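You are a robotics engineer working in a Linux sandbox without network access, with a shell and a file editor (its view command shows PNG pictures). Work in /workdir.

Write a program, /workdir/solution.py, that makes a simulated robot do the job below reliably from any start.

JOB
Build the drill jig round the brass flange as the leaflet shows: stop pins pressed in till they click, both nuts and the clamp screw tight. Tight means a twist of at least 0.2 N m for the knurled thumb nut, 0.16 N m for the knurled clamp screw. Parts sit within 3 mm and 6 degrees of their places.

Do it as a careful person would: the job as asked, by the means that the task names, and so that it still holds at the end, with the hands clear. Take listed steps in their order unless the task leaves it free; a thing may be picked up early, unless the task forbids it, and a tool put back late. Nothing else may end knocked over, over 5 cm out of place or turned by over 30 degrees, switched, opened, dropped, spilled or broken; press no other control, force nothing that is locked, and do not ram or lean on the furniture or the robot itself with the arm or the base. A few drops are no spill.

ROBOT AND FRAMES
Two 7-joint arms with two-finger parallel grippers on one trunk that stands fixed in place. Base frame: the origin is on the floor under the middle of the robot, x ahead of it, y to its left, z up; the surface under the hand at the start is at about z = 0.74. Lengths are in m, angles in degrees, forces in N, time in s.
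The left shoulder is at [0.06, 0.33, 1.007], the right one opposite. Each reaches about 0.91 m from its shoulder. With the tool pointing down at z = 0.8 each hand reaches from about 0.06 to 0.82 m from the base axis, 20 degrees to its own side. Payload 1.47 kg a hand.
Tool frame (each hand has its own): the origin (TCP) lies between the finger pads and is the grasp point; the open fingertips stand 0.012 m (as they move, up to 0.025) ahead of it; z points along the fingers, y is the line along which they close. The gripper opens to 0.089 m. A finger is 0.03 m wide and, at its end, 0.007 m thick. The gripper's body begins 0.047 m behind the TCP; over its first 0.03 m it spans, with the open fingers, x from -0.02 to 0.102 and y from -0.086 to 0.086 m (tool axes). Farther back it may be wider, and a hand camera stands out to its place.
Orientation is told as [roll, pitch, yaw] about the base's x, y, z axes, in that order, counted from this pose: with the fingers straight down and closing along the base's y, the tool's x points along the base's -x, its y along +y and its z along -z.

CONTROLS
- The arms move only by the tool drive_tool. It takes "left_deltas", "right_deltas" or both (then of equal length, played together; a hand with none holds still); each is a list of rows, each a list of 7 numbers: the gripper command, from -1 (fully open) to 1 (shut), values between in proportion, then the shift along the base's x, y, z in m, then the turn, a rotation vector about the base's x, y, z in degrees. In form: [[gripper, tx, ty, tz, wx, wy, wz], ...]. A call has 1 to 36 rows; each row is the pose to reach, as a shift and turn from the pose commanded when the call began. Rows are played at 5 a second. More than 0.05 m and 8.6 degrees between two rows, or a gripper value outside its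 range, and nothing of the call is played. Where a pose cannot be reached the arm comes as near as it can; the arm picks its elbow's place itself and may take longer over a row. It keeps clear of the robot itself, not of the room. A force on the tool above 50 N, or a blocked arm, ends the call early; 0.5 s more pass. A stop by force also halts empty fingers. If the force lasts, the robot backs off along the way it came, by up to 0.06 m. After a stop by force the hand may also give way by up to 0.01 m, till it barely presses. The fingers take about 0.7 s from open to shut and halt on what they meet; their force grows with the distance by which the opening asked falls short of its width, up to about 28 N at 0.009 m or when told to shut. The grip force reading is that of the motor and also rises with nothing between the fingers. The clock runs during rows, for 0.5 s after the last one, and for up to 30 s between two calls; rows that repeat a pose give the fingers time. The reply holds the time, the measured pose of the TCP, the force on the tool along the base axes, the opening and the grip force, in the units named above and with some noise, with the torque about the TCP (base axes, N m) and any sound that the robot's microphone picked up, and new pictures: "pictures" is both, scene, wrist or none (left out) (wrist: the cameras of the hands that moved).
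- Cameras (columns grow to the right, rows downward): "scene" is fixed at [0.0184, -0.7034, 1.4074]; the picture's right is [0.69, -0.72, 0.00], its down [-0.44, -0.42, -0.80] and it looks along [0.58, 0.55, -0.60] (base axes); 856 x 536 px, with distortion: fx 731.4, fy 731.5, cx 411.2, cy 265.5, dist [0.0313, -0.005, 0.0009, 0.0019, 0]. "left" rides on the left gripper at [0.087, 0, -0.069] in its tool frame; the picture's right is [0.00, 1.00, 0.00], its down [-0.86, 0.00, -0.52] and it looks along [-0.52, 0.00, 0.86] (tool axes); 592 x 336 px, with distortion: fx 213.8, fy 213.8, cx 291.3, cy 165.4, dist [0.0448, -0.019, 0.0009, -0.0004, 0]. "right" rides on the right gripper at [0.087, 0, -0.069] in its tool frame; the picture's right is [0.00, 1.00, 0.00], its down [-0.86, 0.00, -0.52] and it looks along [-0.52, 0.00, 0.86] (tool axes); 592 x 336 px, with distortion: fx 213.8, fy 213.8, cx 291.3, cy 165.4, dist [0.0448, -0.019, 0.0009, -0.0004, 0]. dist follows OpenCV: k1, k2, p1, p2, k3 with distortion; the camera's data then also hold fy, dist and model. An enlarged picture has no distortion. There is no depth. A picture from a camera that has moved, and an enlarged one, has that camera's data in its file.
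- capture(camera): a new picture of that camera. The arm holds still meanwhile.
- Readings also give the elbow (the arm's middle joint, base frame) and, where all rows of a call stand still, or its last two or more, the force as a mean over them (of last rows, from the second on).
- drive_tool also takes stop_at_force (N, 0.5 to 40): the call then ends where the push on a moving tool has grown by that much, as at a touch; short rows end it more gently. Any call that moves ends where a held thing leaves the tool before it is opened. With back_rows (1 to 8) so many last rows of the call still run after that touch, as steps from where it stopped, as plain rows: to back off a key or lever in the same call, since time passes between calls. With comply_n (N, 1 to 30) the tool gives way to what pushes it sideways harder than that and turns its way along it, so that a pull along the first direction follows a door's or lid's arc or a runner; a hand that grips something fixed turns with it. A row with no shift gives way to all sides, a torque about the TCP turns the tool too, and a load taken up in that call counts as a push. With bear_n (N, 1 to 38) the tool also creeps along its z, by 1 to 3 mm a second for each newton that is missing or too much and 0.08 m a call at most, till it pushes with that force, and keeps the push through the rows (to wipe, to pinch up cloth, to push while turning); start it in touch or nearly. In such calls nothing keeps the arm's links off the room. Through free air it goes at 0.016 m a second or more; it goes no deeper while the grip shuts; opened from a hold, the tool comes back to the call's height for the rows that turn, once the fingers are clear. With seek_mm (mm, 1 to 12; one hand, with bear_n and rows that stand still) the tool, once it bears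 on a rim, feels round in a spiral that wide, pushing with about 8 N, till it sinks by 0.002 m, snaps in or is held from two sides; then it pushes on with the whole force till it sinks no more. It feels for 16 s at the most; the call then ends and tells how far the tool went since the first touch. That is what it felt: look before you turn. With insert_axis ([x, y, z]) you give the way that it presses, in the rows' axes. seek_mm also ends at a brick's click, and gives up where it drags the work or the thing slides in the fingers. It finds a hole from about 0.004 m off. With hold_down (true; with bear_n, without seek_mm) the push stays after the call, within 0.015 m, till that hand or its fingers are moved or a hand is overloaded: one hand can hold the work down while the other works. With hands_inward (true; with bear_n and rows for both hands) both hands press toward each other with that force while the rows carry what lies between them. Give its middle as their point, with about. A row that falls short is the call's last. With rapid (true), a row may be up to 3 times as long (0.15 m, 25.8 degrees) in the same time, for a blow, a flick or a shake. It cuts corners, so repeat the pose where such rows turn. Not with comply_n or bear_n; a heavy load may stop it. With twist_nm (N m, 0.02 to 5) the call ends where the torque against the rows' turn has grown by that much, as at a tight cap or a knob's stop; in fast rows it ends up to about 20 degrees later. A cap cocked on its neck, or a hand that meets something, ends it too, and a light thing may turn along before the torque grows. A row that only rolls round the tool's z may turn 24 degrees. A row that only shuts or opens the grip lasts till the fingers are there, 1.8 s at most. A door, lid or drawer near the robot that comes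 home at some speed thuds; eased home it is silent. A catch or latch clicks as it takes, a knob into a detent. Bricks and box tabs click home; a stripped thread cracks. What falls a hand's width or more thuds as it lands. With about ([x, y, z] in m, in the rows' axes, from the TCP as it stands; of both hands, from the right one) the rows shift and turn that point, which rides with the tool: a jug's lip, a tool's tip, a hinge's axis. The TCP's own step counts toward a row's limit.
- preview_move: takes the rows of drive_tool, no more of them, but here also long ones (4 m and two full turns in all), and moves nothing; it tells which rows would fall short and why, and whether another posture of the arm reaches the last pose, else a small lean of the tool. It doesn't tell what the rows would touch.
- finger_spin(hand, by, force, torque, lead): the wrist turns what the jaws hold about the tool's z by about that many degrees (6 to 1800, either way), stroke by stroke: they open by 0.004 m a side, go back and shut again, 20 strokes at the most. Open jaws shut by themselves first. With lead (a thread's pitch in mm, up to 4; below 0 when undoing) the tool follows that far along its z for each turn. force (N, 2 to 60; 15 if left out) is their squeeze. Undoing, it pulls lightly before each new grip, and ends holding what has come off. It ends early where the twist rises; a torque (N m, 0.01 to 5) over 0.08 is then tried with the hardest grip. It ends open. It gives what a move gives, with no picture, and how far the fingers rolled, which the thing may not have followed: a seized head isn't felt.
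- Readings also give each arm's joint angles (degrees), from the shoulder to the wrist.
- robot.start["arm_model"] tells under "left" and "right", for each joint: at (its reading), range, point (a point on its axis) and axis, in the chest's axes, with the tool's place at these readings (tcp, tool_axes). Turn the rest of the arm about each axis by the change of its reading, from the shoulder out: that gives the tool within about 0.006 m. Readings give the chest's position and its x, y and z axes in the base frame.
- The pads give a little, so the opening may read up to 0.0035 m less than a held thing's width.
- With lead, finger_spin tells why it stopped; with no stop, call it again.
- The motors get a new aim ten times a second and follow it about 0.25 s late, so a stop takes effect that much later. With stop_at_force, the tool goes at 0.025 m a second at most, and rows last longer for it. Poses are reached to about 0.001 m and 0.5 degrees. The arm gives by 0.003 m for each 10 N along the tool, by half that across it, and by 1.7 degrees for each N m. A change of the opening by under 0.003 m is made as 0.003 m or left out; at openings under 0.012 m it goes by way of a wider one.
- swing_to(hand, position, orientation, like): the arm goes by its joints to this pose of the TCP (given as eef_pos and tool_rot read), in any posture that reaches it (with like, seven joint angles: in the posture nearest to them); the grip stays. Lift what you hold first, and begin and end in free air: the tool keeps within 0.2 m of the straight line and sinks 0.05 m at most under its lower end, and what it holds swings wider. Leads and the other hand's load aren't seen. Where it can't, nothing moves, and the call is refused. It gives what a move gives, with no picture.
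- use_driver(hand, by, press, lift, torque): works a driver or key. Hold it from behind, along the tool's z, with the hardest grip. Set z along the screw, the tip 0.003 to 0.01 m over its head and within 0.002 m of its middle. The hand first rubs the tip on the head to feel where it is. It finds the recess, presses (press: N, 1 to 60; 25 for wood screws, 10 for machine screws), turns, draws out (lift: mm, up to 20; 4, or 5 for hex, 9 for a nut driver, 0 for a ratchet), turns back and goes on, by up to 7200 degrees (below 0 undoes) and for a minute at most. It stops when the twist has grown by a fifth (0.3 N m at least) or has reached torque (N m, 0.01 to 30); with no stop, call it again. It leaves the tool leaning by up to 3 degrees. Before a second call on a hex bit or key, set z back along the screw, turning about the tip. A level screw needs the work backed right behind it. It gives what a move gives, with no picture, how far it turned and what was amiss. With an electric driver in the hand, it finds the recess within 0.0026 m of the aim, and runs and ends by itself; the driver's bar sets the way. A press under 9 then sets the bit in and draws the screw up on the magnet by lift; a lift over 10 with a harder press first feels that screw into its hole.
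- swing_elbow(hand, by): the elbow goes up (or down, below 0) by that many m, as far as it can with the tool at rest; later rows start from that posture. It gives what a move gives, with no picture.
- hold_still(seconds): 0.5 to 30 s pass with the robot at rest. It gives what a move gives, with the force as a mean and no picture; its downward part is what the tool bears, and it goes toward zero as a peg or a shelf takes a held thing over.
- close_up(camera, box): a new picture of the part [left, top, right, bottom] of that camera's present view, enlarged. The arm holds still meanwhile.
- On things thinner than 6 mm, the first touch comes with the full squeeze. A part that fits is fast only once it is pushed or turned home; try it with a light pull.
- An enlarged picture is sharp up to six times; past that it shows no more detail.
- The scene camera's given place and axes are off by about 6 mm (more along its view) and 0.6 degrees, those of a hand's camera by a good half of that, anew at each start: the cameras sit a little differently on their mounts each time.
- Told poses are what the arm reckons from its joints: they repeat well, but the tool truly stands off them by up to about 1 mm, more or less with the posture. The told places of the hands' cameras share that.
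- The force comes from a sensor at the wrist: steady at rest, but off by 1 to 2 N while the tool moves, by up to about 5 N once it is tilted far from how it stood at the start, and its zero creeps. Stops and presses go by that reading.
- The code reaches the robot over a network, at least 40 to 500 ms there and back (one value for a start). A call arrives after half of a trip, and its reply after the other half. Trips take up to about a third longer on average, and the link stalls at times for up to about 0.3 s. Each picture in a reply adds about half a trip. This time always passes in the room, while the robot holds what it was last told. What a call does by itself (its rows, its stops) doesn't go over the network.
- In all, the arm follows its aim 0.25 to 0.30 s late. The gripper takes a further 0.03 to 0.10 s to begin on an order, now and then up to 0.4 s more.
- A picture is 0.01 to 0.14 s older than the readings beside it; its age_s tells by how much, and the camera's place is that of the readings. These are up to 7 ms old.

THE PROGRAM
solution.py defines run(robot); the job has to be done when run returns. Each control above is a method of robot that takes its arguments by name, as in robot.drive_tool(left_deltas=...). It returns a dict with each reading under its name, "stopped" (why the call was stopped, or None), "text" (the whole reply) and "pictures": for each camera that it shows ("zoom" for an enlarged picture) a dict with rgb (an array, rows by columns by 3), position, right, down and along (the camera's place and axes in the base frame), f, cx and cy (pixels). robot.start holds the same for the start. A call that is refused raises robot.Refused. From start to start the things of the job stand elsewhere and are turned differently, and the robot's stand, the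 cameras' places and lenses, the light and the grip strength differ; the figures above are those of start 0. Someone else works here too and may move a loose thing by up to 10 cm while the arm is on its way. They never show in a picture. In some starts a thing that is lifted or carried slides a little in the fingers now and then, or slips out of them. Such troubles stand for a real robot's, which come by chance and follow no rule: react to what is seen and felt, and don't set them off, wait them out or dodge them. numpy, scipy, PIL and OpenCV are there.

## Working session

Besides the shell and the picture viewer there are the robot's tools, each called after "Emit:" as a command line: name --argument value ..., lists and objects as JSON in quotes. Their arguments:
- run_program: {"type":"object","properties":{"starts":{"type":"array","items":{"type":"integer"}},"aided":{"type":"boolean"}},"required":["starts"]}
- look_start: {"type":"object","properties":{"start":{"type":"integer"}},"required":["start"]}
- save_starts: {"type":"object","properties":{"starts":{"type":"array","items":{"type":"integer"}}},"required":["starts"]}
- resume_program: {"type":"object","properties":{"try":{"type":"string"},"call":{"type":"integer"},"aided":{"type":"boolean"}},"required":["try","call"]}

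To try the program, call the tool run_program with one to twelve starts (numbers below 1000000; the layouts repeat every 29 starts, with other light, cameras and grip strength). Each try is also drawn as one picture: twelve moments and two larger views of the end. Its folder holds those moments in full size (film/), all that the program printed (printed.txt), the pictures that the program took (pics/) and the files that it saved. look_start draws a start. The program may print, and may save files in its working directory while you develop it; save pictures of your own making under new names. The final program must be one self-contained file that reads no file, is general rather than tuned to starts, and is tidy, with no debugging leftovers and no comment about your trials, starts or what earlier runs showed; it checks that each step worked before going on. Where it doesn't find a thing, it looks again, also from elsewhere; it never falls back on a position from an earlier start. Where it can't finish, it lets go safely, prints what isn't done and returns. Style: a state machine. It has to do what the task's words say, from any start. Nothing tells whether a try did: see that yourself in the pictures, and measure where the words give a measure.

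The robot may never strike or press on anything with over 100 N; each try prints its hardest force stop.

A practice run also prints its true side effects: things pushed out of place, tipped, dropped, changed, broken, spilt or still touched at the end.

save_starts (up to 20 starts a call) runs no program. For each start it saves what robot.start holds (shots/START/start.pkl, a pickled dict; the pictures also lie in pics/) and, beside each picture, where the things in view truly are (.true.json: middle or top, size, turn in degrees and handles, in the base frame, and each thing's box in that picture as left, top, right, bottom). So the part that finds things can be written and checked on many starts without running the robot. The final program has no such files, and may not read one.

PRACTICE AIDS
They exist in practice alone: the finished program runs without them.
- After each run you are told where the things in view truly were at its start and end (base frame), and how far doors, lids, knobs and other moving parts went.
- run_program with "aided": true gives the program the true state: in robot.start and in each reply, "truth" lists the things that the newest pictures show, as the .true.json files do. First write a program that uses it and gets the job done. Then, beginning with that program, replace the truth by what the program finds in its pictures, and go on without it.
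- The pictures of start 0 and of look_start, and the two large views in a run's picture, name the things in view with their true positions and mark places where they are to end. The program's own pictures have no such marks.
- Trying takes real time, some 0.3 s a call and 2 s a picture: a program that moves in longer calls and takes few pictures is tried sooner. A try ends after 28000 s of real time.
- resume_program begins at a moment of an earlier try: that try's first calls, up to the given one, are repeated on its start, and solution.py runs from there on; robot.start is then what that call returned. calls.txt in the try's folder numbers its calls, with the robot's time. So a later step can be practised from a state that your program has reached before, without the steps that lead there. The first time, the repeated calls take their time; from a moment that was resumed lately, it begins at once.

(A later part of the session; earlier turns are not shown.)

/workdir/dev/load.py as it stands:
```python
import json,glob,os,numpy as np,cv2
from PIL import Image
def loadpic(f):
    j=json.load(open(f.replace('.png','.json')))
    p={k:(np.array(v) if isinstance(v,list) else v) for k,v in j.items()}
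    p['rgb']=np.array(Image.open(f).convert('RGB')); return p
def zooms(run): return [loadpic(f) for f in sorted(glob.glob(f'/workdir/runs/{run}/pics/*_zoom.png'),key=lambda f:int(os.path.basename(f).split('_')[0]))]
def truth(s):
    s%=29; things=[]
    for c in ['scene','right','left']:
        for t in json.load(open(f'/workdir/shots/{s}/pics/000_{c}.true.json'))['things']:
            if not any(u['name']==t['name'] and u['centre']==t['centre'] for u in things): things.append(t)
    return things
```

```bash
cd /workdir && head -c 29000 src/70_job.py
```

```text
# ---------------------------------------------------------------- the job

PARKED = {'left': facing_down((0.30, 0.30, 0.98), 175), 'right': facing_down((0.32, -0.45, 0.98), 165)}
# Where the hands look over the bench from, as (x, y, yaw from the arm's bearing). The two sets take turns.
OUTLOOKS = [
    {'left': [(0.44, 0.21, -40), (0.63, 0.20, -100), (0.48, -0.16, -50)],
     'right': [(0.30, -0.48, 75), (0.62, -0.56, 130), (0.68, -0.36, 40), (0.63, -0.12, 75)]},
    {'left': [(0.67, 0.15, 35), (0.48, -0.02, 130), (0.31, -0.05, 45)],
     'right': [(0.32, -0.31, -40), (0.46, -0.43, -60), (0.68, -0.40, -40), (0.68, -0.15, -35)]},
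]
# How far the arm gives for each newton that the tool pushes down with, and for each that pushes it sideways.
GIVE_DOWN, GIVE_OUT, GIVE_ACROSS = 0.6 * MM, 0.25 * MM, 0.5 * MM
SETBACKS_A_SEAT, SETBACKS_IN_ALL = 9, 45


def between_pads(load, grip):
    """A held part's pose in the tool, set square and midway between the pads."""
    closing = load.T[:3, :3] @ grip.T[:3, 1]
    T = nudged(load.T, np.concatenate([np.zeros(3), np.cross(closing, Y_AXIS)]), load.middle)
    return load.at(shifted(T, (0, -load.middle[1], 0)))


def slid_poses(arm):
    """The axes of a hand's grip (level, closing, upward), and poses to which its load may have slid."""
    axes = frame(arm.tool[:3, 1], UP)[:, [1, 2, 0]]
    slides = itertools.product((-4, 0, 4), (4, 0, -4, -8, -13), (-24, -12, 0, 12, 24))
    return axes, [nudged(arm.held.T, [*(axes @ (aside, 0, rise) * MM), *(np.radians(degrees) * axes[:, 1])], arm.tool[:3, 3])
                  for aside, rise, degrees in slides]


class Job:
    """The state machine. Each state is a method that returns the next one."""

    def __init__(self, robot):
        self.rig, self.bench = Rig(robot), Bench()
        self.left, self.right = self.rig.left, self.rig.right
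        self.todo, self.setbacks, self.all_setbacks = list(SEATS), 0, 0
        self.sighting, self.surveys, self.calibrated = None, 0, False
        self.stale, self.suspect = True, None
        self.errand = self.wanted = self.placed = self.heading = self.tare = None
        self.secured = False

    @property
    def seat(self):
        return self.todo[0]

    @property
    def seat_pose(self):
        return self.bench.pose_of(self.seat)

    def other(self, arm):
        return self.left if arm is self.right else self.right

    def step(self, state):
        """Runs a state. Trouble leads to recovery, and to the end if that fails again and again."""
        try:
            return state()
        except Trouble as trouble:
            self.note_setback(trouble)
            if state in (self.fetch, self.hand_over):
                self.errand.arm.failed.append(self.errand.part.T @ self.errand.grip.T)
            self.stale, self.suspect = True, self.suspect if trouble.place is None else trouble.place
            return self.recover if self.setbacks < SETBACKS_A_SEAT + 4 else self.abandon

    def note_setback(self, reason):
        print(f'{self.seat.name}: {reason}')
        self.setbacks, self.all_setbacks = self.setbacks + 1, self.all_setbacks + 1

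    @property
    def exhausted(self):
        return self.setbacks > SETBACKS_A_SEAT or self.all_setbacks > SETBACKS_IN_ALL

    # ------------------------------------------------------------ moves

    def expect(self, arm, stopped=None):
        """Raises if a move was cut short or the hand has lost its load."""
        if arm.has_lost_load:
            raise Trouble(f'the {arm.load.kind} has slipped from the fingers', arm.tool[:3, 3])
        if stopped:
            raise Trouble(f'the {arm.side} hand was stopped: {stopped}', arm.tool[:3, 3])

    def swing_round(self, arm, goal):
        """Lifts the hand high above the bench and swings the arm into its usual posture for a goal."""
        here = arm.aim
        arm.slide(raised(here, max(0.0, 0.92 - here[2, 3])), 0.03)
        arm.slide(pose((min(here[0, 3], 0.5), here[1, 3], 1.0), here[:3, :3]), 0.04)
        if arm.tool[2, 3] < 0.97:
            raise Trouble(f'the {arm.side} hand would not rise')
        spots = [pose((x, goal[1, 3], 1.0), goal[:3, :3]) for x in (0.45, 0.38, 0.52, 0.3)]
        arm.swing(next((T for T in spots if arm.chain.solve(T) is not None), PARKED[arm.side]))
        self.expect(arm)

    def travel(self, arm, goal, opening=None):
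        """Takes the hand to a pose, changing the arm's posture first if the way is beyond its joints."""
        arm.asked = arm.asked if opening is None else opening
        for swung in (False, True):
            rows = route(arm, goal, self.bench.obstacles(), max(arm.opening, arm.asked))
            if arm.can_drive(rows):
                return self.expect(arm, arm.drive(rows + [goal]))
            log('swing round', arm.side)
            if not swung:
                self.swing_round(arm, goal)
        raise Trouble(f'the {arm.side} arm would not get there')

    def park(self, arm):
        if np.linalg.norm(arm.aim[:3, 3] - PARKED[arm.side][:3, 3]) > 0.02:
            self.travel(arm, PARKED[arm.side])

    def take(self, arm, part, grip, view, belief, blockers):
        """Goes in from the standoff, measures the part from there as well, and closes on it."""
        tool = part.T @ grip.T
        arm.asked = grip.opening
        self.expect(arm, arm.drive(between(arm.aim, backed(tool, 0.04), 0.02) + [backed(tool, 0.04)] * 2))
        stopped = arm.slide(tool, 0.005, stop_at_force=5)
        self.expect(arm, stopped if np.linalg.norm(arm.tool[:3, 3] - tool[:3, 3]) > 0.002 else None)
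        if stopped:
            arm.drive([backed(arm.aim, 0.7 * MM)])
        close = arm.zoom(part.skin, 0.006)
        seen = fit(part, [view, close], FINE, belief, blockers)
        log('stereo', departure(seen.T, part.T, seen.shape), seen.score, view=close if seen.score < 0.6 else None, things=[seen])
        part = seen if seen.score > 0.75 * part.score else part
        arm.grip(SHUT)
        if not -0.004 < arm.opening - grip.width < 0.002:
            raise Trouble(f'the fingers have not closed on the {part.kind} as they should', part.middle)
        arm.load, arm.pinch = between_pads(part.at(inverse(arm.tool) @ part.T), grip), grip

    def let_go(self, arm, play=0.007):
        arm.load = None
        arm.grip(min(FULL_OPENING, arm.opening + play))

    def lower(self, arm, tool, force):
        """Lowers the hand, slowly at first and at last, till it touches or is a little below a pose."""
        rows = between(arm.aim, raised(arm.aim, -0.006), 0.0015)
        rows += between(rows[-1], raised(tool, 0.004), 0.005) if rows[-1][2, 3] > tool[2, 3] + 0.005 else []
        rows += between(rows[-1], raised(tool, -0.003), 0.0015) if rows[-1][2, 3] > tool[2, 3] - 0.003 else []
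        arm.drive(rows, stop_at_force=force, free=False)
        self.expect(arm)
        return arm.tool[2, 3] - tool[2, 3]

    def push(self, place, force, circle=0.0):
        """One step toward pushing down with a force, allowing for the arm's give, so the tool stays over its place."""
        arm = self.right
        felt, out = arm.force - self.tare, unit([*(place[:2] - arm.chain.shoulder[:2]), 0])
        more = float(np.clip(force - felt[2], -40, 7))
        astray = (arm.tool[:3, 3] - place - GIVE_ACROSS * felt) * (1, 1, 0)
        goal = shifted(arm.aim, -more * (GIVE_DOWN * UP + GIVE_OUT * out) - 0.8 * astray)
        rows = between(arm.aim, goal, 0.002)
        if circle:
            rows += [shifted(goal, circle * turn(UP, degrees)[0]) for degrees in range(0, 400, 50)]
        self.expect(arm, arm.drive(rows + [goal], free=False))
        log('push', force, circle, arm.force - self.tare, arm.tool[:3, 3] - place)

    def ease_off(self, place):
        arm = self.right
        arm.drive(between(arm.aim, pose([*place[:2], arm.tool[2, 3]], arm.aim[:3, :3]), 0.004), free=False)

    def leave_in_seat(self, play=0.007):
        self.placed = self.right.held
        self.bench.loose.append(self.placed)
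        self.let_go(self.right, play)

    def seated_tool(self):
        """The pose of the right tool that puts its load in the seat, turned like the heading."""
        seat, load = self.seat_pose, self.right.load
        if load.shape.round:
            seat = pose(seat[:3, 3], frame(seat[:3, 2], self.heading @ load.T[:3, 0]))
        elif (self.heading @ load.T[:3, 0]) @ seat[:3, 0] < 0:
            seat = seat @ flat_pose((0, 0, 0), 180)
        return seat @ inverse(load.T)

    def choose_heading(self):
        """Turns the hand so that it has room at the seat and, for a thread, a long stroke ahead of it."""
        arm, choices = self.right, []
        for yaw in range(0, 360, 15):
            self.heading = facing_down((0, 0, 0), yaw_of(self.bench.base.T) + yaw)[:3, :3]
            tool = self.seated_tool()
            cost = strain(arm, tool)
            if cost is not None:
                hand = hand_at(raised(tool, 0.003), min(FULL_OPENING, arm.pinch.width + 0.007))
                room = gap(hand.skin, self.bench.obstacles(), 0.004) / MM
                cost = (arm.chain.solve(tool)[6] + 160) / 100 if self.seat.kind in TIGHT else cost
                choices += [(cost - room, yaw, self.heading)] if room > -1 else []
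        if not choices:
            raise Trouble(f'the {arm.load.kind} cannot be fitted as it is held', self.seat_pose[:3, 3])
        self.heading = min(choices, key=lambda choice: choice[:2])[2]

    def look_at_load(self, arm, view):
        """Measures how the load sits in the hand. Tells whether it was seen."""
        held, (axes, guesses) = arm.held, slid_poses(arm)
        seen = best_fit(held, [view], leeway((0.3, 0.15, 2.5), (0.3, 3, 0.3), axes),
                        guesses, leeway((2, 0.15, 3), (0.5, 6, 0.5), axes))
        log('load', held.kind, departure(seen.T, held.T, held.shape), seen.score, view=view, things=[seen])
        if seen.score > 0.45:
            arm.load = between_pads(seen.at(inverse(arm.tool) @ seen.T), arm.pinch)
        return seen.score > 0.45

    def call_of(self, part):
        """The state that a part at the seat calls for; None if it is not in the seat."""
        aside, height, degrees = self.bench.offset(part, self.seat)
        if part.score < 0.35 or aside > 2.5 * MM or degrees > 5 or height < -4 * MM:
            return None
        if height < 3.5 * MM if self.secured else height < 2.2 * MM and part.kind not in ('pin', *TIGHT):
            return self.accept
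        if part.kind in TIGHT:
            return self.tighten if height < self.seat.entry + 1.5 * MM else None
        return self.press if part.kind in PUSH_FITS and height < self.seat.entry - 2 * MM else None

    # ------------------------------------------------------------ states: finding things

    def prepare(self):
        for arm in (self.left, self.right):
            arm.swing(PARKED[arm.side])
        return self.survey

    def survey(self):
        """Looks over the whole bench, and more closely at a place where something went amiss."""
        views, outlooks = [], OUTLOOKS[self.surveys % len(OUTLOOKS)]
        self.surveys += 1
        for arm in (self.left, self.right):
            stands = [facing_down((x, y, 1.05), arm.chain.bearing((x, y)) + yaw) for x, y, yaw in outlooks[arm.side]]
            if self.calibrated and self.suspect is not None and (self.suspect[1] > 0.02) == (arm is self.left):
                stands += stands_near(arm, self.suspect, 0.03)[::int(np.sign(outlooks[arm.side][-1][2]))]
            self.park(self.other(arm))
            for stand in stands:
                self.travel(arm, stand, FULL_OPENING)
                views.append(arm.overview())
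        self.sighting = Sighting(views)
        self.bench.locate_base(self.sighting)
        return self.take_stock if self.calibrated else self.calibrate

    def calibrate(self):
        """Finds how both cameras sit on their mounts, from views of the base."""
        base = self.bench.base
        around = [facing_down((*base.middle[:2], 0.885), self.right.chain.bearing(base.middle) + yaw)
                  for yaw in (60, 140, 220, 300)]
        for arm, stands in ((self.right, around), (self.left, stands_near(self.left, base.middle, 0.12))):
            self.park(self.other(arm))
            views = []
            for stand in stands:
                self.travel(arm, stand)
                views.append(arm.zoom(base.skin, 0.012))
            far = [view for view in self.sighting.views if view.side == arm.side and view.sees(base)]
            base = calibrate(base, views, (6, 5, 4, 3, 2, 1.5, 1, 0.7), arm is self.right)
            base = calibrate(base, views + far, (4, 3, 2, 1.5, 1, 0.7), arm is self.right)
            scores = [fit(base, [view], FINE, leeway(0.5, 0.2)).score for view in views]
            log('calibrated', arm.side, departure(self.rig.corrections[arm.side], np.eye(4), SHAPES['washer']), np.round(scores, 2), view=views[-1], things=[base])
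            if min(scores) < 0.35:
                self.rig.corrections.update(left=np.eye(4), right=np.eye(4))
                raise Trouble('the views of the base do not agree')
        self.bench.base, self.calibrated = base, True
        return self.take_stock

    def take_stock(self):
        self.bench.locate_parts(self.sighting, self.todo)
        self.sighting, self.stale, self.suspect = None, False, None
        return self.choose

    def choose(self):
        """Picks the part for the next seat and the way to bring it on."""
        if not self.todo or self.exhausted:
            return self.finish
        if self.stale:
            return self.survey
        parts = [part for part in self.bench.loose if part.kind == self.seat.kind]
        self.placed = next((part for part in parts if self.call_of(part)), None)
        if self.placed:
            return self.revisit
        self.errand, self.wanted = best_errand(self.rig, parts, self.bench)
        if self.errand:
            log('relay' if self.errand.spot is not None else 'give' if self.errand.taking else 'direct', self.errand.arm.side, round(self.errand.cost, 1), self.wanted.middle, round(angle(self.errand.part.axis, UP)), 'tilt', round(angle((self.errand.part.T @ self.errand.grip.T)[:3, 2], -UP)), self.errand.grip.width)
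            return self.fetch
        self.bench.doubts += [part.middle for part in parts]
        raise Trouble(f'no {self.seat.kind} is to be had', parts[0].middle if parts else None)

    # ------------------------------------------------------------ states: carrying

    def fetch(self):
        """Goes to the part, makes sure of its place, takes it and lifts it."""
        arm, part, grip = self.errand.arm, self.errand.part, self.errand.grip
        others, standoff = self.bench.obstacles(self.wanted), backed(part.T @ grip.T, STANDOFF)
        wide = min(FULL_OPENING, grip.width + 0.04)
        self.park(self.other(arm))
        self.travel(arm, standoff, wide if gap(hand_at(standoff, wide).skin, others, 0.004) > 0.003 else grip.opening)
        view = arm.zoom(part.skin, 0.012)
        at_rest = turn_between(part.T, resting(part, (0, 0), TABLE, 0).T) < 0.5
        belief = leeway((4, 4, 0.4), (0.7, 0.7, 8)) if at_rest else leeway((3, 3, 1), (3, 3, 5))
        guesses = [shifted(part.T, (x * MM, y * MM, 0)) for x, y in itertools.product((-8, -4, 0, 4, 8), repeat=2)]
        seen = best_fit(part, [view], belief, guesses, belief, others)
        log('part', at_rest, departure(seen.T, part.T, seen.shape), seen.score, view=view, things=[seen])
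        doubted = any(np.linalg.norm(part.middle - spot) < 0.015 for spot in self.bench.doubts)
        if seen.score < (0.38 if doubted else 0.5):
            self.bench.doubts.append(part.middle)
            raise Trouble(f'the {part.kind} is not where it was', part.middle)
        self.wanted = self.bench.replace(self.wanted, seen)
        if np.linalg.norm(seen.middle - part.middle) > 0.003 and not trial(arm, seen, grip, others):
            self.note_setback(f'the {part.kind} needs another grip')
            return self.choose
        self.take(arm, seen, grip, view, belief, others)
        self.bench.loose.remove(seen)
        self.expect(arm, arm.slide(raised(arm.aim, 0.025), 0.005, stop_at_force=14))
        return self.set_down if self.errand.spot is not None else self.hand_over if self.errand.taking else self.bring

    def set_down(self):
        """Puts a load on a free spot of the table."""
        arm, spot = self.errand.arm, self.errand.spot
        self.travel(arm, raised(spot @ inverse(arm.load.T), 0.045))
        self.look_at_load(arm, arm.zoom(arm.held.skin, 0.012))
        tool = spot @ inverse(arm.load.T)
        if turn_between(arm.aim, tool) > 2 and gap(hand_at(tool, arm.opening).skin, [], 0.001) < 0:
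            tool = raised(arm.aim, TABLE - arm.held.skin[:, 2].min())
        self.expect(arm, arm.slide(raised(tool, 0.035)))
        if all(self.lower(arm, tool, force) > 0.007 for force in (2.5, 4)):
            raise Trouble('something is in the way on the table', spot[:3, 3])
        self.bench.loose.append(resting(arm.held, arm.held.middle[:2], TABLE, 0))
        self.let_go(arm, 0.012)
        self.setbacks += 1
        self.expect(arm, arm.slide(backed(arm.aim, 0.04)))
        return self.choose

    def hand_over(self):
        """Passes the part from the left hand to the right one, which takes it from its top."""
        giver, taker, grip = self.left, self.right, self.errand.taking
        self.travel(giver, self.errand.meeting @ inverse(giver.load.T))
        self.travel(taker, backed(giver.held.T @ grip.T, STANDOFF), min(FULL_OPENING, grip.width + 0.03))
        self.expect(giver)
        view = taker.zoom(giver.held.skin, 0.014)
        seen = best_fit(giver.held, [view], leeway(2, 3), slid_poses(giver)[1], leeway(2, 6), [giver.hand])
        log('given', departure(seen.T, giver.held.T, seen.shape), seen.score, view=view, things=[seen])
        if seen.score < 0.45:
            raise Trouble(f'the {seen.kind} does not sit in the left hand as it should')
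        self.take(taker, seen, grip, view, leeway(2, 2), [giver.hand])
        self.let_go(giver, 0.012)
        self.expect(giver, giver.slide(backed(giver.aim, 0.07)))
        self.park(giver)
        self.expect(taker)
        return self.bring

    def bring(self):
        """Lines the part up over its seat: first from above the studs, then close to it till nothing changes."""
        arm = self.right
        self.choose_heading()
        tool = self.seated_tool()
        self.travel(arm, raised(tool, max(self.seat.entry + 0.025, TABLE + 0.09 - self.seat_pose[2, 3])))
        for _ in range(4):
            before, held = arm.load.T, arm.held
            views = [arm.zoom(np.vstack([held.skin, self.seat_pose[:3, 3] + self.seat.entry * UP]), 0.01)]
            if not self.look_at_load(arm, views[0]):
                raise Trouble(f'the {held.kind} does not sit in the hand as it should')
            self.bench.measure_jig(views + [arm.zoom(self.bench.base.skin)], self.seat, [arm.held])
            if turn_between(before, arm.load.T) > 7:
                return self.try_again(f'the {held.kind} has turned in the fingers')
            tool = raised(self.seated_tool(), self.seat.entry + 0.006)
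            if np.linalg.norm(tool[:3, 3] - arm.aim[:3, 3]) < 0.002 and turn_between(arm.aim, tool) < 2.5:
                break
            over = raised(tool, max(0.0, arm.aim[2, 3] - tool[2, 3]))
            self.expect(arm, arm.drive(between(arm.aim, over, 0.008) + between(over, tool, 0.012) + [tool]))
        return self.insert

    def try_again(self, reason):
        """Lifts the part clear for another go at its seat; every third setback has it put down and taken anew."""
        if self.setbacks % 3 == 2:
            raise Trouble(reason, self.seat_pose[:3, 3])
        self.note_setback(reason)
        arm = self.right
        clear = self.seat_pose[2, 3] + self.seat.entry + 0.015 - arm.held.T[2, 3]
        self.expect(arm, arm.slide(raised(arm.aim, max(clear, 0.003)), 0.005, stop_at_force=14))
        return self.bring

    # ------------------------------------------------------------ states: fitting

    def insert(self):
        """Lowers the part into its seat, feeling round where it catches and pushing where it sits tight."""
        arm, seat, tool = self.right, self.seat, self.seated_tool()
        place, engaged = tool[:3, 3], seat.entry - 0.0025
        self.expect(arm, arm.drive(between(arm.aim, raised(tool, seat.entry + 0.002), 0.002)))
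        self.tare, clicks = arm.force, self.rig.clicks
        if seat.kind in TIGHT:
            return self.start_thread
        far_enough = {'pin': 0.006, 'spigot': 0.003, 'washer': 0.002}.get(seat.kind, 0.0012)
        for attempt in range(4):
            height = self.lower(arm, tool, 3)
            log('down', height, arm.force - self.tare, arm.tool[:3, 3] - place)
            if height < (engaged if seat.kind == 'pin' and attempt else far_enough):
                break
            self.push(place, 5, circle=(0.0012 if height < engaged else 0.0016) + 0.0004 * attempt)
            self.ease_off(place if arm.tool[2, 3] - place[2] > height - 0.001 else arm.tool[:3, 3])
        if max(far_enough, 0.002) < arm.tool[2, 3] - place[2] < engaged:
            for force in (7, 13, 15):
                self.push(place, force)
            self.ease_off(arm.tool[:3, 3])
        if arm.tool[2, 3] - place[2] > (engaged if seat.kind in PUSH_FITS else 0.0026):
            return self.try_again(f'the {seat.kind} would not go in')
        self.secured = seat.kind == 'pin' and self.rig.clicks > clicks
        self.leave_in_seat()
        return self.check

    def press(self):
        """Presses the part home with the shut fingertips."""
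        arm, clicks = self.right, self.rig.clicks
        top = self.seat_pose[:3, 3] + self.placed.shape.high[2] * UP
        tool = pose(top + fingertip(0) * UP, frame(-UP, arm.aim[:3, 0]))
        place, height = tool[:3, 3], max(0.0, self.bench.offset(self.placed, self.seat)[1])
        arm.grip(SHUT)
        self.expect(arm, arm.drive(between(arm.aim, raised(tool, height + 0.007), 0.015) + [raised(tool, height + 0.005)]))
        self.tare = arm.force
        arm.slide(raised(tool, -0.002), 0.0015, stop_at_force=2.5, free=False)
        for step in range(9):
            if self.rig.clicks > clicks or arm.tool[2, 3] - place[2] < (-0.003 if self.seat.kind == 'pin' else 0.0005):
                break
            self.push(place, 42, circle=0.0006 * (step > 6))
        height, force = arm.tool[2, 3] - place[2], (arm.force - self.tare)[2]
        self.secured = self.rig.clicks > clicks or (abs(height) < 0.0012 and force > 30)
        self.ease_off(place)
        self.placed = self.bench.replace(self.placed, self.placed.at(raised(self.seat_pose, max(height, 0.0))))
        self.setbacks += 1
        return self.check

    def start_thread(self):
        """Sets a nut or the screw on its thread, turns it on under a light push and tries it with a pull."""
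        arm, tool = self.right, self.seated_tool()
        arm.drive(between(arm.aim, tool, 0.001), stop_at_force=2.5, free=False)
        log('touch', arm.tool[:3, 3] - tool[:3, 3], arm.force - self.tare)
        for attempt in range(3):
            self.push(tool[:3, 3], 3, circle=0.0008 + 0.0007 * attempt)
            if arm.tool[2, 3] - tool[2, 3] < min(0.0085, self.seat.entry - 0.0006):
                break
        if arm.tool[2, 3] - tool[2, 3] > 0.01:
            return self.try_again(f'the {self.seat.kind} has not met its thread')
        axis, start = arm.held.middle, arm.aim
        rows = [nudged(start, [0, 0, -PITCH * MM * degrees / 360, 0, 0, -np.radians(degrees)], axis)
                for degrees in np.arange(0, max(155 - arm.joints[6], 1), 8.4)]
        self.expect(arm, arm.drive(rows, free=False))
        log('turned', arm.joints[6], arm.tool[:3, 3] - tool[:3, 3], arm.force - self.tare, arm.read('moment'))
        here = arm.aim
        if not arm.slide(raised(here, 0.008), 0.001, stop_at_force=5, free=False):
            return self.try_again(f'the {self.seat.kind} has not caught its thread')
        self.expect(arm)
        arm.slide(raised(here, 0.001), 0.002, free=False)
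        self.leave_in_seat(0.008)
        return self.tighten

    def tighten(self):
        """Spins a nut or the screw down with the fingers till the twist rises to its torque."""
        arm, grip = self.right, fitting_grips(self.seat.kind)[0]
        self.bench.measure_jig([arm.zoom(self.bench.base.skin)], self.seat, [self.placed])
        tool = pose([*self.seat_pose[:2, 3], self.placed.T[2, 3] + grip.T[2, 3]], frame(-UP, arm.aim[:3, 0]))
        arm.asked = grip.width + 0.008
        self.expect(arm, arm.drive(between(arm.aim, tool, 0.005) + [tool], stop_at_force=6))
        self.setbacks += 1
        for _ in range(4):
            reply = self.rig.call('finger_spin', hand='right', by=1800, lead=PITCH, torque=TIGHT[self.seat.kind])
            arm.forget_aim()
            arm.asked, height = arm.opening, arm.tool[2, 3] - grip.T[2, 3] - self.seat_pose[2, 3]
            log('spun', reply['fingers rolled'], reply['stopped'], height)
            if reply['stopped'] or height < -0.002:
                break
        self.secured = 'torque asked for' in (reply['stopped'] or '')
        self.placed = self.bench.replace(self.placed, self.placed.at(raised(self.seat_pose, max(height, 0.0))))
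        return self.check

    def revisit(self):
        """Brings the hand over a part that has been found in its seat."""
        errand = direct_errand(self.rig, self.placed, self.bench.obstacles(self.placed))
        if not errand:
            return self.accept if self.call_of(self.placed) == self.accept else self.finish
        self.park(self.left)
        self.travel(self.right, backed(errand.part.T @ errand.grip.T, STANDOFF), errand.grip.opening)
        self.placed = self.bench.replace(self.placed, errand.part)
        return self.check

    def check(self):
        """Looks whether the part sits in its seat, from a second side if that isn't plain."""
        arm, views = self.right, []
        seat = pose(self.seat_pose[:3, 3], frame(UP, self.placed.T[:3, 0]))
        expected = self.placed.at(raised(seat, max(0.0, self.placed.T[2, 3] - seat[2, 3])))
        guesses = [raised(seat, lift) for lift in np.arange(0, self.seat.entry + MM, 3 * MM)]
        clear = raised(arm.aim, 0.02)
        stand = raised(clear, max(0.0, max(expected.skin[:, 2].max() + 0.065, TABLE + 0.105) - clear[2, 3]))
        self.expect(arm, arm.drive(between(arm.aim, clear, 0.007) + between(clear, stand, 0.02)))
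        arm.asked = FULL_OPENING
        for yaw in (0, 80 * np.sign(arm.joints[6])):
            stand = pose(stand[:3, 3], turn(UP, yaw) @ stand[:3, :3])
            self.expect(arm, arm.drive(between(arm.aim, stand, 0.02) + [stand]))
            views.append(arm.zoom(expected.skin, 0.02))
            belief = leeway((0.5, 0.5, 2), (1, 1, 3)) if len(views) == 1 else leeway(2, 3)
            if len(views) > 1:
                self.bench.measure_jig([arm.zoom(self.bench.base.skin)], self.seat, [expected])
            seen = best_fit(expected, views, belief, guesses, belief, self.bench.jig)
            state = self.call_of(seen)
            log('seated', np.array(self.bench.offset(seen, self.seat)) * (1000, 1000, 1), seen.score, self.secured, view=views[-1], things=[seen])
            if seen.score > 0.5 and (state == self.accept or state and not self.secured):
                break
        self.placed = self.bench.replace(self.placed, seen)
        if state is None or self.exhausted and state != self.accept:
            raise Trouble(f'the {seen.kind} is not in its seat', seen.middle)
        return state

    def accept(self):
        self.bench.mount(self.placed, self.todo.pop(0))
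        self.setbacks, self.secured = 0, False
        return self.choose

    # ------------------------------------------------------------ states: setbacks and the end

    def recover(self):
        """Frees both hands. A load is put aside, so that the bench can be looked over anew."""
        for arm in (self.right, self.left):
            if arm.has_lost_load or (arm is self.left and self.right.load):
                arm.load = None
        for arm in sorted((self.left, self.right), key=lambda arm: arm.load is not None):
            low = arm.tool[2, 3] < 0.95
            if low and (not arm.load or arm.slide(raised(arm.aim, 0.02), 0.004, stop_at_force=14)):
                self.let_go(arm, 0.01)
                arm.slide(backed(arm.aim, 0.05), 0.01)
            if arm.load:
                self.park(self.other(arm))
                self.errand = aside_errand(arm, self.bench.obstacles(), self.setbacks)
                return self.set_down
        return self.choose

    def abandon(self):
        """Lowers whatever is still held till it touches, and lets go of it."""
  
```

```bash
cd /workdir && sed -n '/def abandon/,$p' src/70_job.py; cat dev/harness.py dev/lib.py dev/sub.py dev/lg.sh; ls runs | tail -15
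```

```text
    def abandon(self):
        """Lowers whatever is still held till it touches, and lets go of it."""
        for arm in (self.left, self.right):
            with contextlib.suppress(Trouble):
                if arm.load:
                    arm.slide(raised(arm.aim, TABLE - arm.held.skin[:, 2].min()), 0.005, stop_at_force=3)
                    self.let_go(arm, 0.012)
                    arm.slide(backed(arm.aim, 0.05))
        return self.finish

    def finish(self):
        for arm in (self.left, self.right):
            with contextlib.suppress(Trouble):
                self.park(arm)
        print('Not done: ' + ', '.join(seat.name for seat in self.todo) if self.todo else 'The jig is built.')
        return None


def run(robot):
    job = Job(robot)
    state = job.prepare
    while state:
        state = job.step(state)
# runs the production modules with logging; state is pickled at each state change so that runs can be resumed
import lib
from lib import *
import pickle,traceback
class Dev:
    n=0;job=None
def fmt(a):
    if isinstance(a,np.ndarray):
        if a.shape==(6,): return str(np.r_[a[:3]*1000,np.degrees(a[3:])].round(1).tolist())
        if np.abs(a).max()<0.03: return str((a*1000).round(1).tolist())+'mm'
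        return str(a.round(4 if np.abs(a).max()<1.3 and a.shape==(3,) and a[2]>0.7 else 2).tolist())
    if isinstance(a,(float,np.floating)): return '%.1fmm'%(a*1000) if abs(a)<0.08 else '%.2f'%a
    return str(a)
def log(*a,view=None,things=()):
    tag=''
    if view is not None:
        tag='o%03d'%Dev.n;Image.fromarray(overlay(view,things,blockers=things,gamma=0.7)).save(tag+'.jpg',quality=90);Dev.n+=1
    print('  ',*[fmt(x) for x in a],tag)
lib.log=log
class Spy:
    def __init__(s,robot): s.r=robot;s.start=robot.start;s.Refused=robot.Refused;s.t0=time.time();s.limit=3600;s.n=0;s.f=open('moves.txt','w',buffering=1)
    def __getattr__(s,name):
        def f(**k):
            if time.time()-s.t0>s.limit: raise KeyboardInterrupt('guard')
            r=getattr(s.r,name)(**k);s.n+=1
            h='left' if 'left_deltas' in k or k.get('hand')=='left' or k.get('camera')=='left' else 'right'
            extra=[l for l in r['text'].split('\n') if not l.startswith(('left_','right_','chest','clock','left joints','right joints'))]
            if name=='close_up': s.f.write(f'{s.n} close_up {h}\n');return r
            s.f.write(f"{s.n} {name} {h} {len(k.get(h+'_deltas',[]))} { {a:b for a,b in k.items() if 'deltas' not in a and a not in('pictures','like')} } "+(' '.join(str(r[h+x]) for x in('_eef_pos','_tool_rot','_ft_force','_moment','_gripper_width','_joint angles'))+f" t={r['clock']}" if 'clock' in r and h+'_eef_pos' in r else '')+f' {extra}\n')
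            if any('heard' in l for l in extra): print('   !',s.n,[l for l in extra if 'heard' in l])
            return r
        return f
def drive(robot,first=None,resume=None,stop=None,real=1500,states=260,patch=None):
    sys.stdout=open('log.txt','w',buffering=1)
    spy=Spy(robot);spy.limit=real+200
    if resume:
        job,name,spy.n=pickle.load(open(resume,'rb'));job.rig.robot=spy;state=getattr(job,name)
        if patch: state=patch(job) or state
    else:
        job=lib.Job(spy);state=first(job) if first else job.prepare
    os.makedirs('st',exist_ok=True)
    t0=time.time();seen={}
    try:
        while state:
            key=(len(job.todo),state.__name__);seen[key]=seen.get(key,0)+1;states-=1
            if time.time()-t0>real or states<0 or seen[key]>14: print('GUARD');break
            print(state.__name__,spy.n,'t=%.0f r=%.0f'%(job.rig.reading['clock'],time.time()-t0),job.todo[0].name if job.todo else '')
            job.rig.robot=None;rd=job.rig.reading;job.rig.reading={k:v for k,v in rd.items() if k!='pictures'}
            if job.sighting is None and state.__name__ in('choose','bring','insert','check','recover'): pickle.dump((job,state.__name__,spy.n),open(f'st/{spy.n}.pkl','wb'))
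            job.rig.robot=spy
            if stop and stop(job,state): break
            state=job.step(state) if hasattr(job,'step') else state()
    except BaseException: traceback.print_exc(file=sys.stdout)
    import resource;print('end',spy.n,'cpu %.0f real %.0f'%(time.process_time(),time.time()-t0),'mem',resource.getrusage(0).ru_maxrss//1024)
    return job
# loads the production modules into one namespace, plus offline helpers
import os,sys,glob,time
os.environ.setdefault('OMP_NUM_THREADS','1');os.environ.setdefault('OPENBLAS_NUM_THREADS','1')
sys.path.insert(0,'/workdir/dev')
for _f in sorted(glob.glob('/workdir/src/*.py')): exec(compile(open(_f).read(),_f,'exec'))
from load import loadpic,zooms,truth
from PIL import Image
np.set_printoptions(precision=3,suppress=True,linewidth=170)
TOLD={'right':pose([0.08642,0.00057,-0.0689],np.array([[0,1,0],[-0.85598,0,-0.51702],[-0.51702,0,0.85598]]).T),'left':pose([0.08635,-0.00075,-0.06872],np.array([[0,1,0],[-0.85598,0,-0.51702],[-0.51702,0,0.85598]]).T)}
def offview(p,corr,side,w=0.089):
    v=View(p,corr,side,None);v.hand=hand_at(v.told@inverse(TOLD[side]),w);return v
def survey(s):
    run=os.path.basename([d for d in glob.glob(f'/workdir/runs/01[0-9]_start{s}')+glob.glob(f'/workdir/runs/sv_start{s}') if len(glob.glob(d+'/pics/*_zoom.png'))==32][-1])
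    corr={'left':np.eye(4),'right':np.eye(4)}
    sides=['right']*2+['left']*2+['right']*6+['left']*4;Z=zooms(run)
    return [offview(p,corr,sd) for p,sd in zip([stitched(Z[k:k+4]) for k in range(0,24,4)]+Z[24:],sides)],corr
def overlay(v,things,s=1,blockers=(),box=None,col=(0,255,0),gamma=1):
    im=(255*(v.rgb/255.)**gamma).astype(np.uint8)
    im=cv2.resize(im,None,fx=s,fy=s,interpolation=cv2.INTER_CUBIC if s>=1 else cv2.INTER_AREA)
    for t in things:
        for u in v.outline(t,[b for b in blockers if b is not t])[1]: cv2.circle(im,tuple(np.round(((u+.5)*s-.5)*16).astype(int).tolist()),8,col,-1,cv2.LINE_AA,4)
    return im
def sheet(ims,f='/workdir/tmp/a.png',cols=3):
    ims=list(ims);h=max(i.shape[0] for i in ims);w=max(i.shape[1] for i in ims)
    ims=[np.pad(i,((0,h-i.shape[0]),(0,w-i.shape[1]),(0,0))) for i in ims]
    while len(ims)%cols: ims.append(ims[0]*0)
    Image.fromarray(np.vstack([np.hstack(ims[i:i+cols]) for i in range(0,len(ims),cols)])).save(f)
def cs(c): return np.r_[c[:3,3]*1000,np.degrees(rotvec(c[:3,:3]))].round(2)
def calibrated(s):
    import pickle
    V,corr=survey(s);f=f'/workdir/tmp/cal/{s}.pkl'
    if not os.path.exists(f):
        b=[t for t in truth(s) if t['name']=='jig base'][0];R=[6,5,4,3,2,1.5,1,0.7]
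        base=calibrate(Thing('base',flat_pose([*b['centre'][:2],0.74],b['yaw'])),V[6:10],R,True);l=calibrate(base,V[10:12],R,False)
        os.makedirs('/workdir/tmp/cal',exist_ok=True);pickle.dump((base.T,dict(corr),base.score,l.score),open(f,'wb'))
    T,c,*sc=pickle.load(open(f,'rb'));corr.update(c);return V,Thing('base',T,score=sc[0])
def mosaic(V,z=0.75,x=(0.25,0.97),y=(0.33,-0.67),step=0.001):
    X,Y=np.meshgrid(np.arange(*x,step),np.arange(*y,-step));P=np.stack([X,Y,0*X+z],-1)
    out=np.zeros(X.shape+(3,),np.uint8);best=np.zeros(X.shape)+9
    for v in V:
        uv=v.project(P).astype(np.float32);d=np.linalg.norm(P-v.camera[:3,3],axis=2);m=v.holds(uv,1)&(d<best)
        out[m]=cv2.remap(v.rgb,uv,None,1)[m];best[m]=d[m]
    return out
def sub(f,*pairs):
    f='/workdir/'+f;s=open(f).read()
    for a,b in pairs:
        assert s.count(a)==1,(f,a,s.count(a));s=s.replace(a,b)
    open(f,'w').write(s)
#!/bin/bash
# lg.sh run_start [from to]: log without the blob lines
grep -v "^   blob" /workdir/runs/$1/log.txt | sed 's/np.float64//g; s/; the commanded pose.*//; s/the force on the tool changed by as much as was asked/force/' | cut -c1-${W:-150} | sed -n "${2:-1},${3:-999}p"
019_start28
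020_start0
021_start0
022_start0
023_start0
024_start59
024_start64
024_start68
024_start70
024_start73
024_start77
024_start78
024_start82
024_start83
024_start84
```

```bash
cd /workdir && for s in 59 77 78 83; do echo == $s; grep -n "was stopped" runs/024_start$s/log.txt | cut -c1-120; done; dev/lg.sh 024_start83 1 40
```

```text
== 59
84:rest bar 1: the right hand was stopped: stopped in row 8 (right hand): the force on the tool changed by as much as wa
== 77
111:stop pin 1: the left hand was stopped: stopped in row 9 (left hand): the force on the tool changed by as much as was
159:stop pin 2: the right hand was stopped: stopped in row 7 (right hand): the force on the tool changed by as much as w
170:stop pin 2: the right hand was stopped: stopped in row 7 (right hand): the force on the tool changed by as much as w
181:stop pin 2: the left hand was stopped: stopped in row 7 (left hand): the force on the tool changed by as much as was
192:stop pin 2: the left hand was stopped: stopped in row 7 (left hand): the force on the tool changed by as much as was
== 78
74:rest bar 1: the left hand was stopped: stopped in row 8 (left hand): the force on the tool changed by as much as was 
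183:rest bar 2: the left hand was stopped: stopped in row 8 (left hand): the force on the tool changed by as much as was
== 83
90:rest bar 2: the right hand was stopped: stopped in row 9 (right hand): the force on the tool changed by as much as wa
114:rest bar 2: the right hand was stopped: stopped in row 8 (right hand): the force on the tool changed by as much as w
125:rest bar 2: the right hand was stopped: stopped in row 9 (right hand): the force on the tool changed by as much as w
148:rest bar 2: the right hand was stopped: stopped in row 8 (right hand): the force on the tool changed by as much as w
prepare 0 t=0 r=0 rest bar 1
survey 2 t=8 r=8 rest bar 1
calibrate 46 t=40 r=60 rest bar 1
   calibrated right [1.7, 0.4, -1.8, 0.2, -0.2, -0.0] [0.79, 0.71, 0.76, 0.82] o000
   calibrated left [4.2, -0.7, -0.4, 0.2, 0.2, -0.0] [0.81, 0.77] o001
take_stock 68 t=77 r=107 rest bar 1
   found [('plate', [0.747, -0.232, 0.761], 0, 0.61), ('spigot', [0.685, -0.149, 0.755], 0, 0.82), ('flange', [0.493, 0.041, 0.748], 0, 0.79), ('nut',
choose 68 t=77 r=302 rest bar 1
   direct right 0.0mm [0.4722, -0.151, 0.748] 0 tilt 0 10.0mm 
fetch 68 t=77 r=302 rest bar 1
   part True [-0.5, -0.7, -1.0, 0.9, -1.7, 0.4] 0.65 o002
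   stereo [0.0, 0.0, 0.1, -0.4, -0.5, 0.5] 0.64 
bring 78 t=122 r=354 rest bar 1
   load bar [0.1, -2.9, -2.3, -2.9, 0.9, -0.5] 0.82 o003
   base [0.3, -0.3, -0.1, 0.0, -0.0, 0.1] 0.76 
   load bar [-0.0, 0.4, 0.4, 0.8, -0.2, 0.2] 0.73 o004
   base [-0.4, -0.4, -0.2, -0.0, -0.0, 0.1] 0.80 
insert 85 t=129 r=374 rest bar 1
   down 1.0mm [0.2, 0.2, 0.5] [0.4, 0.1, 1.0]mm 
check 88 t=134 r=382 rest bar 1
   seated [0.38, 1.76, 1.02] 0.72 False o005
accept 91 t=138 r=388 rest bar 1
choose 91 t=138 r=388 rest bar 2
   direct right 0.80 [0.5002, -0.0909, 0.748] 0 tilt 0 10.0mm 
fetch 91 t=138 r=388 rest bar 2
   part True [-1.1, 0.5, -0.0, 0.0, -0.1, -0.6] 0.56 o006
rest bar 2: the right hand was stopped: stopped in row 9 (right hand): force
recover 96 t=147 r=403 rest bar 2
choose 98 t=150 r=407 rest bar 2
survey 98 t=150 r=407 rest bar 2
   bases [(0.5025554418137783), (0.46404932352432504)] 
take_stock 158 t=204 r=489 rest bar 2
   found [('plate', [0.747, -0.232, 0.761], 0, 0.5), ('bush', [0.498, -0.262, 0.754], 0, 0.7), ('bush', [0.687, -0.293, 0.754], 0, 0.69), ('pillar', [
choose 158 t=204 r=509 rest bar 2
   direct right 0.90 [0.4987, -0.0898, 0.748] 0 tilt 0 10.0mm 
fetch 158 t=204 r=509 rest bar 2
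   part True [0.4, 0.1, -0.5, 1.6, 0.5, -0.8] 0.75 o007
rest bar 2: the right hand was stopped: stopped in row 8 (right hand): force
recover 164 t=239 r=544 rest bar 2
choose 166 t=242 r=548 rest bar 2
```

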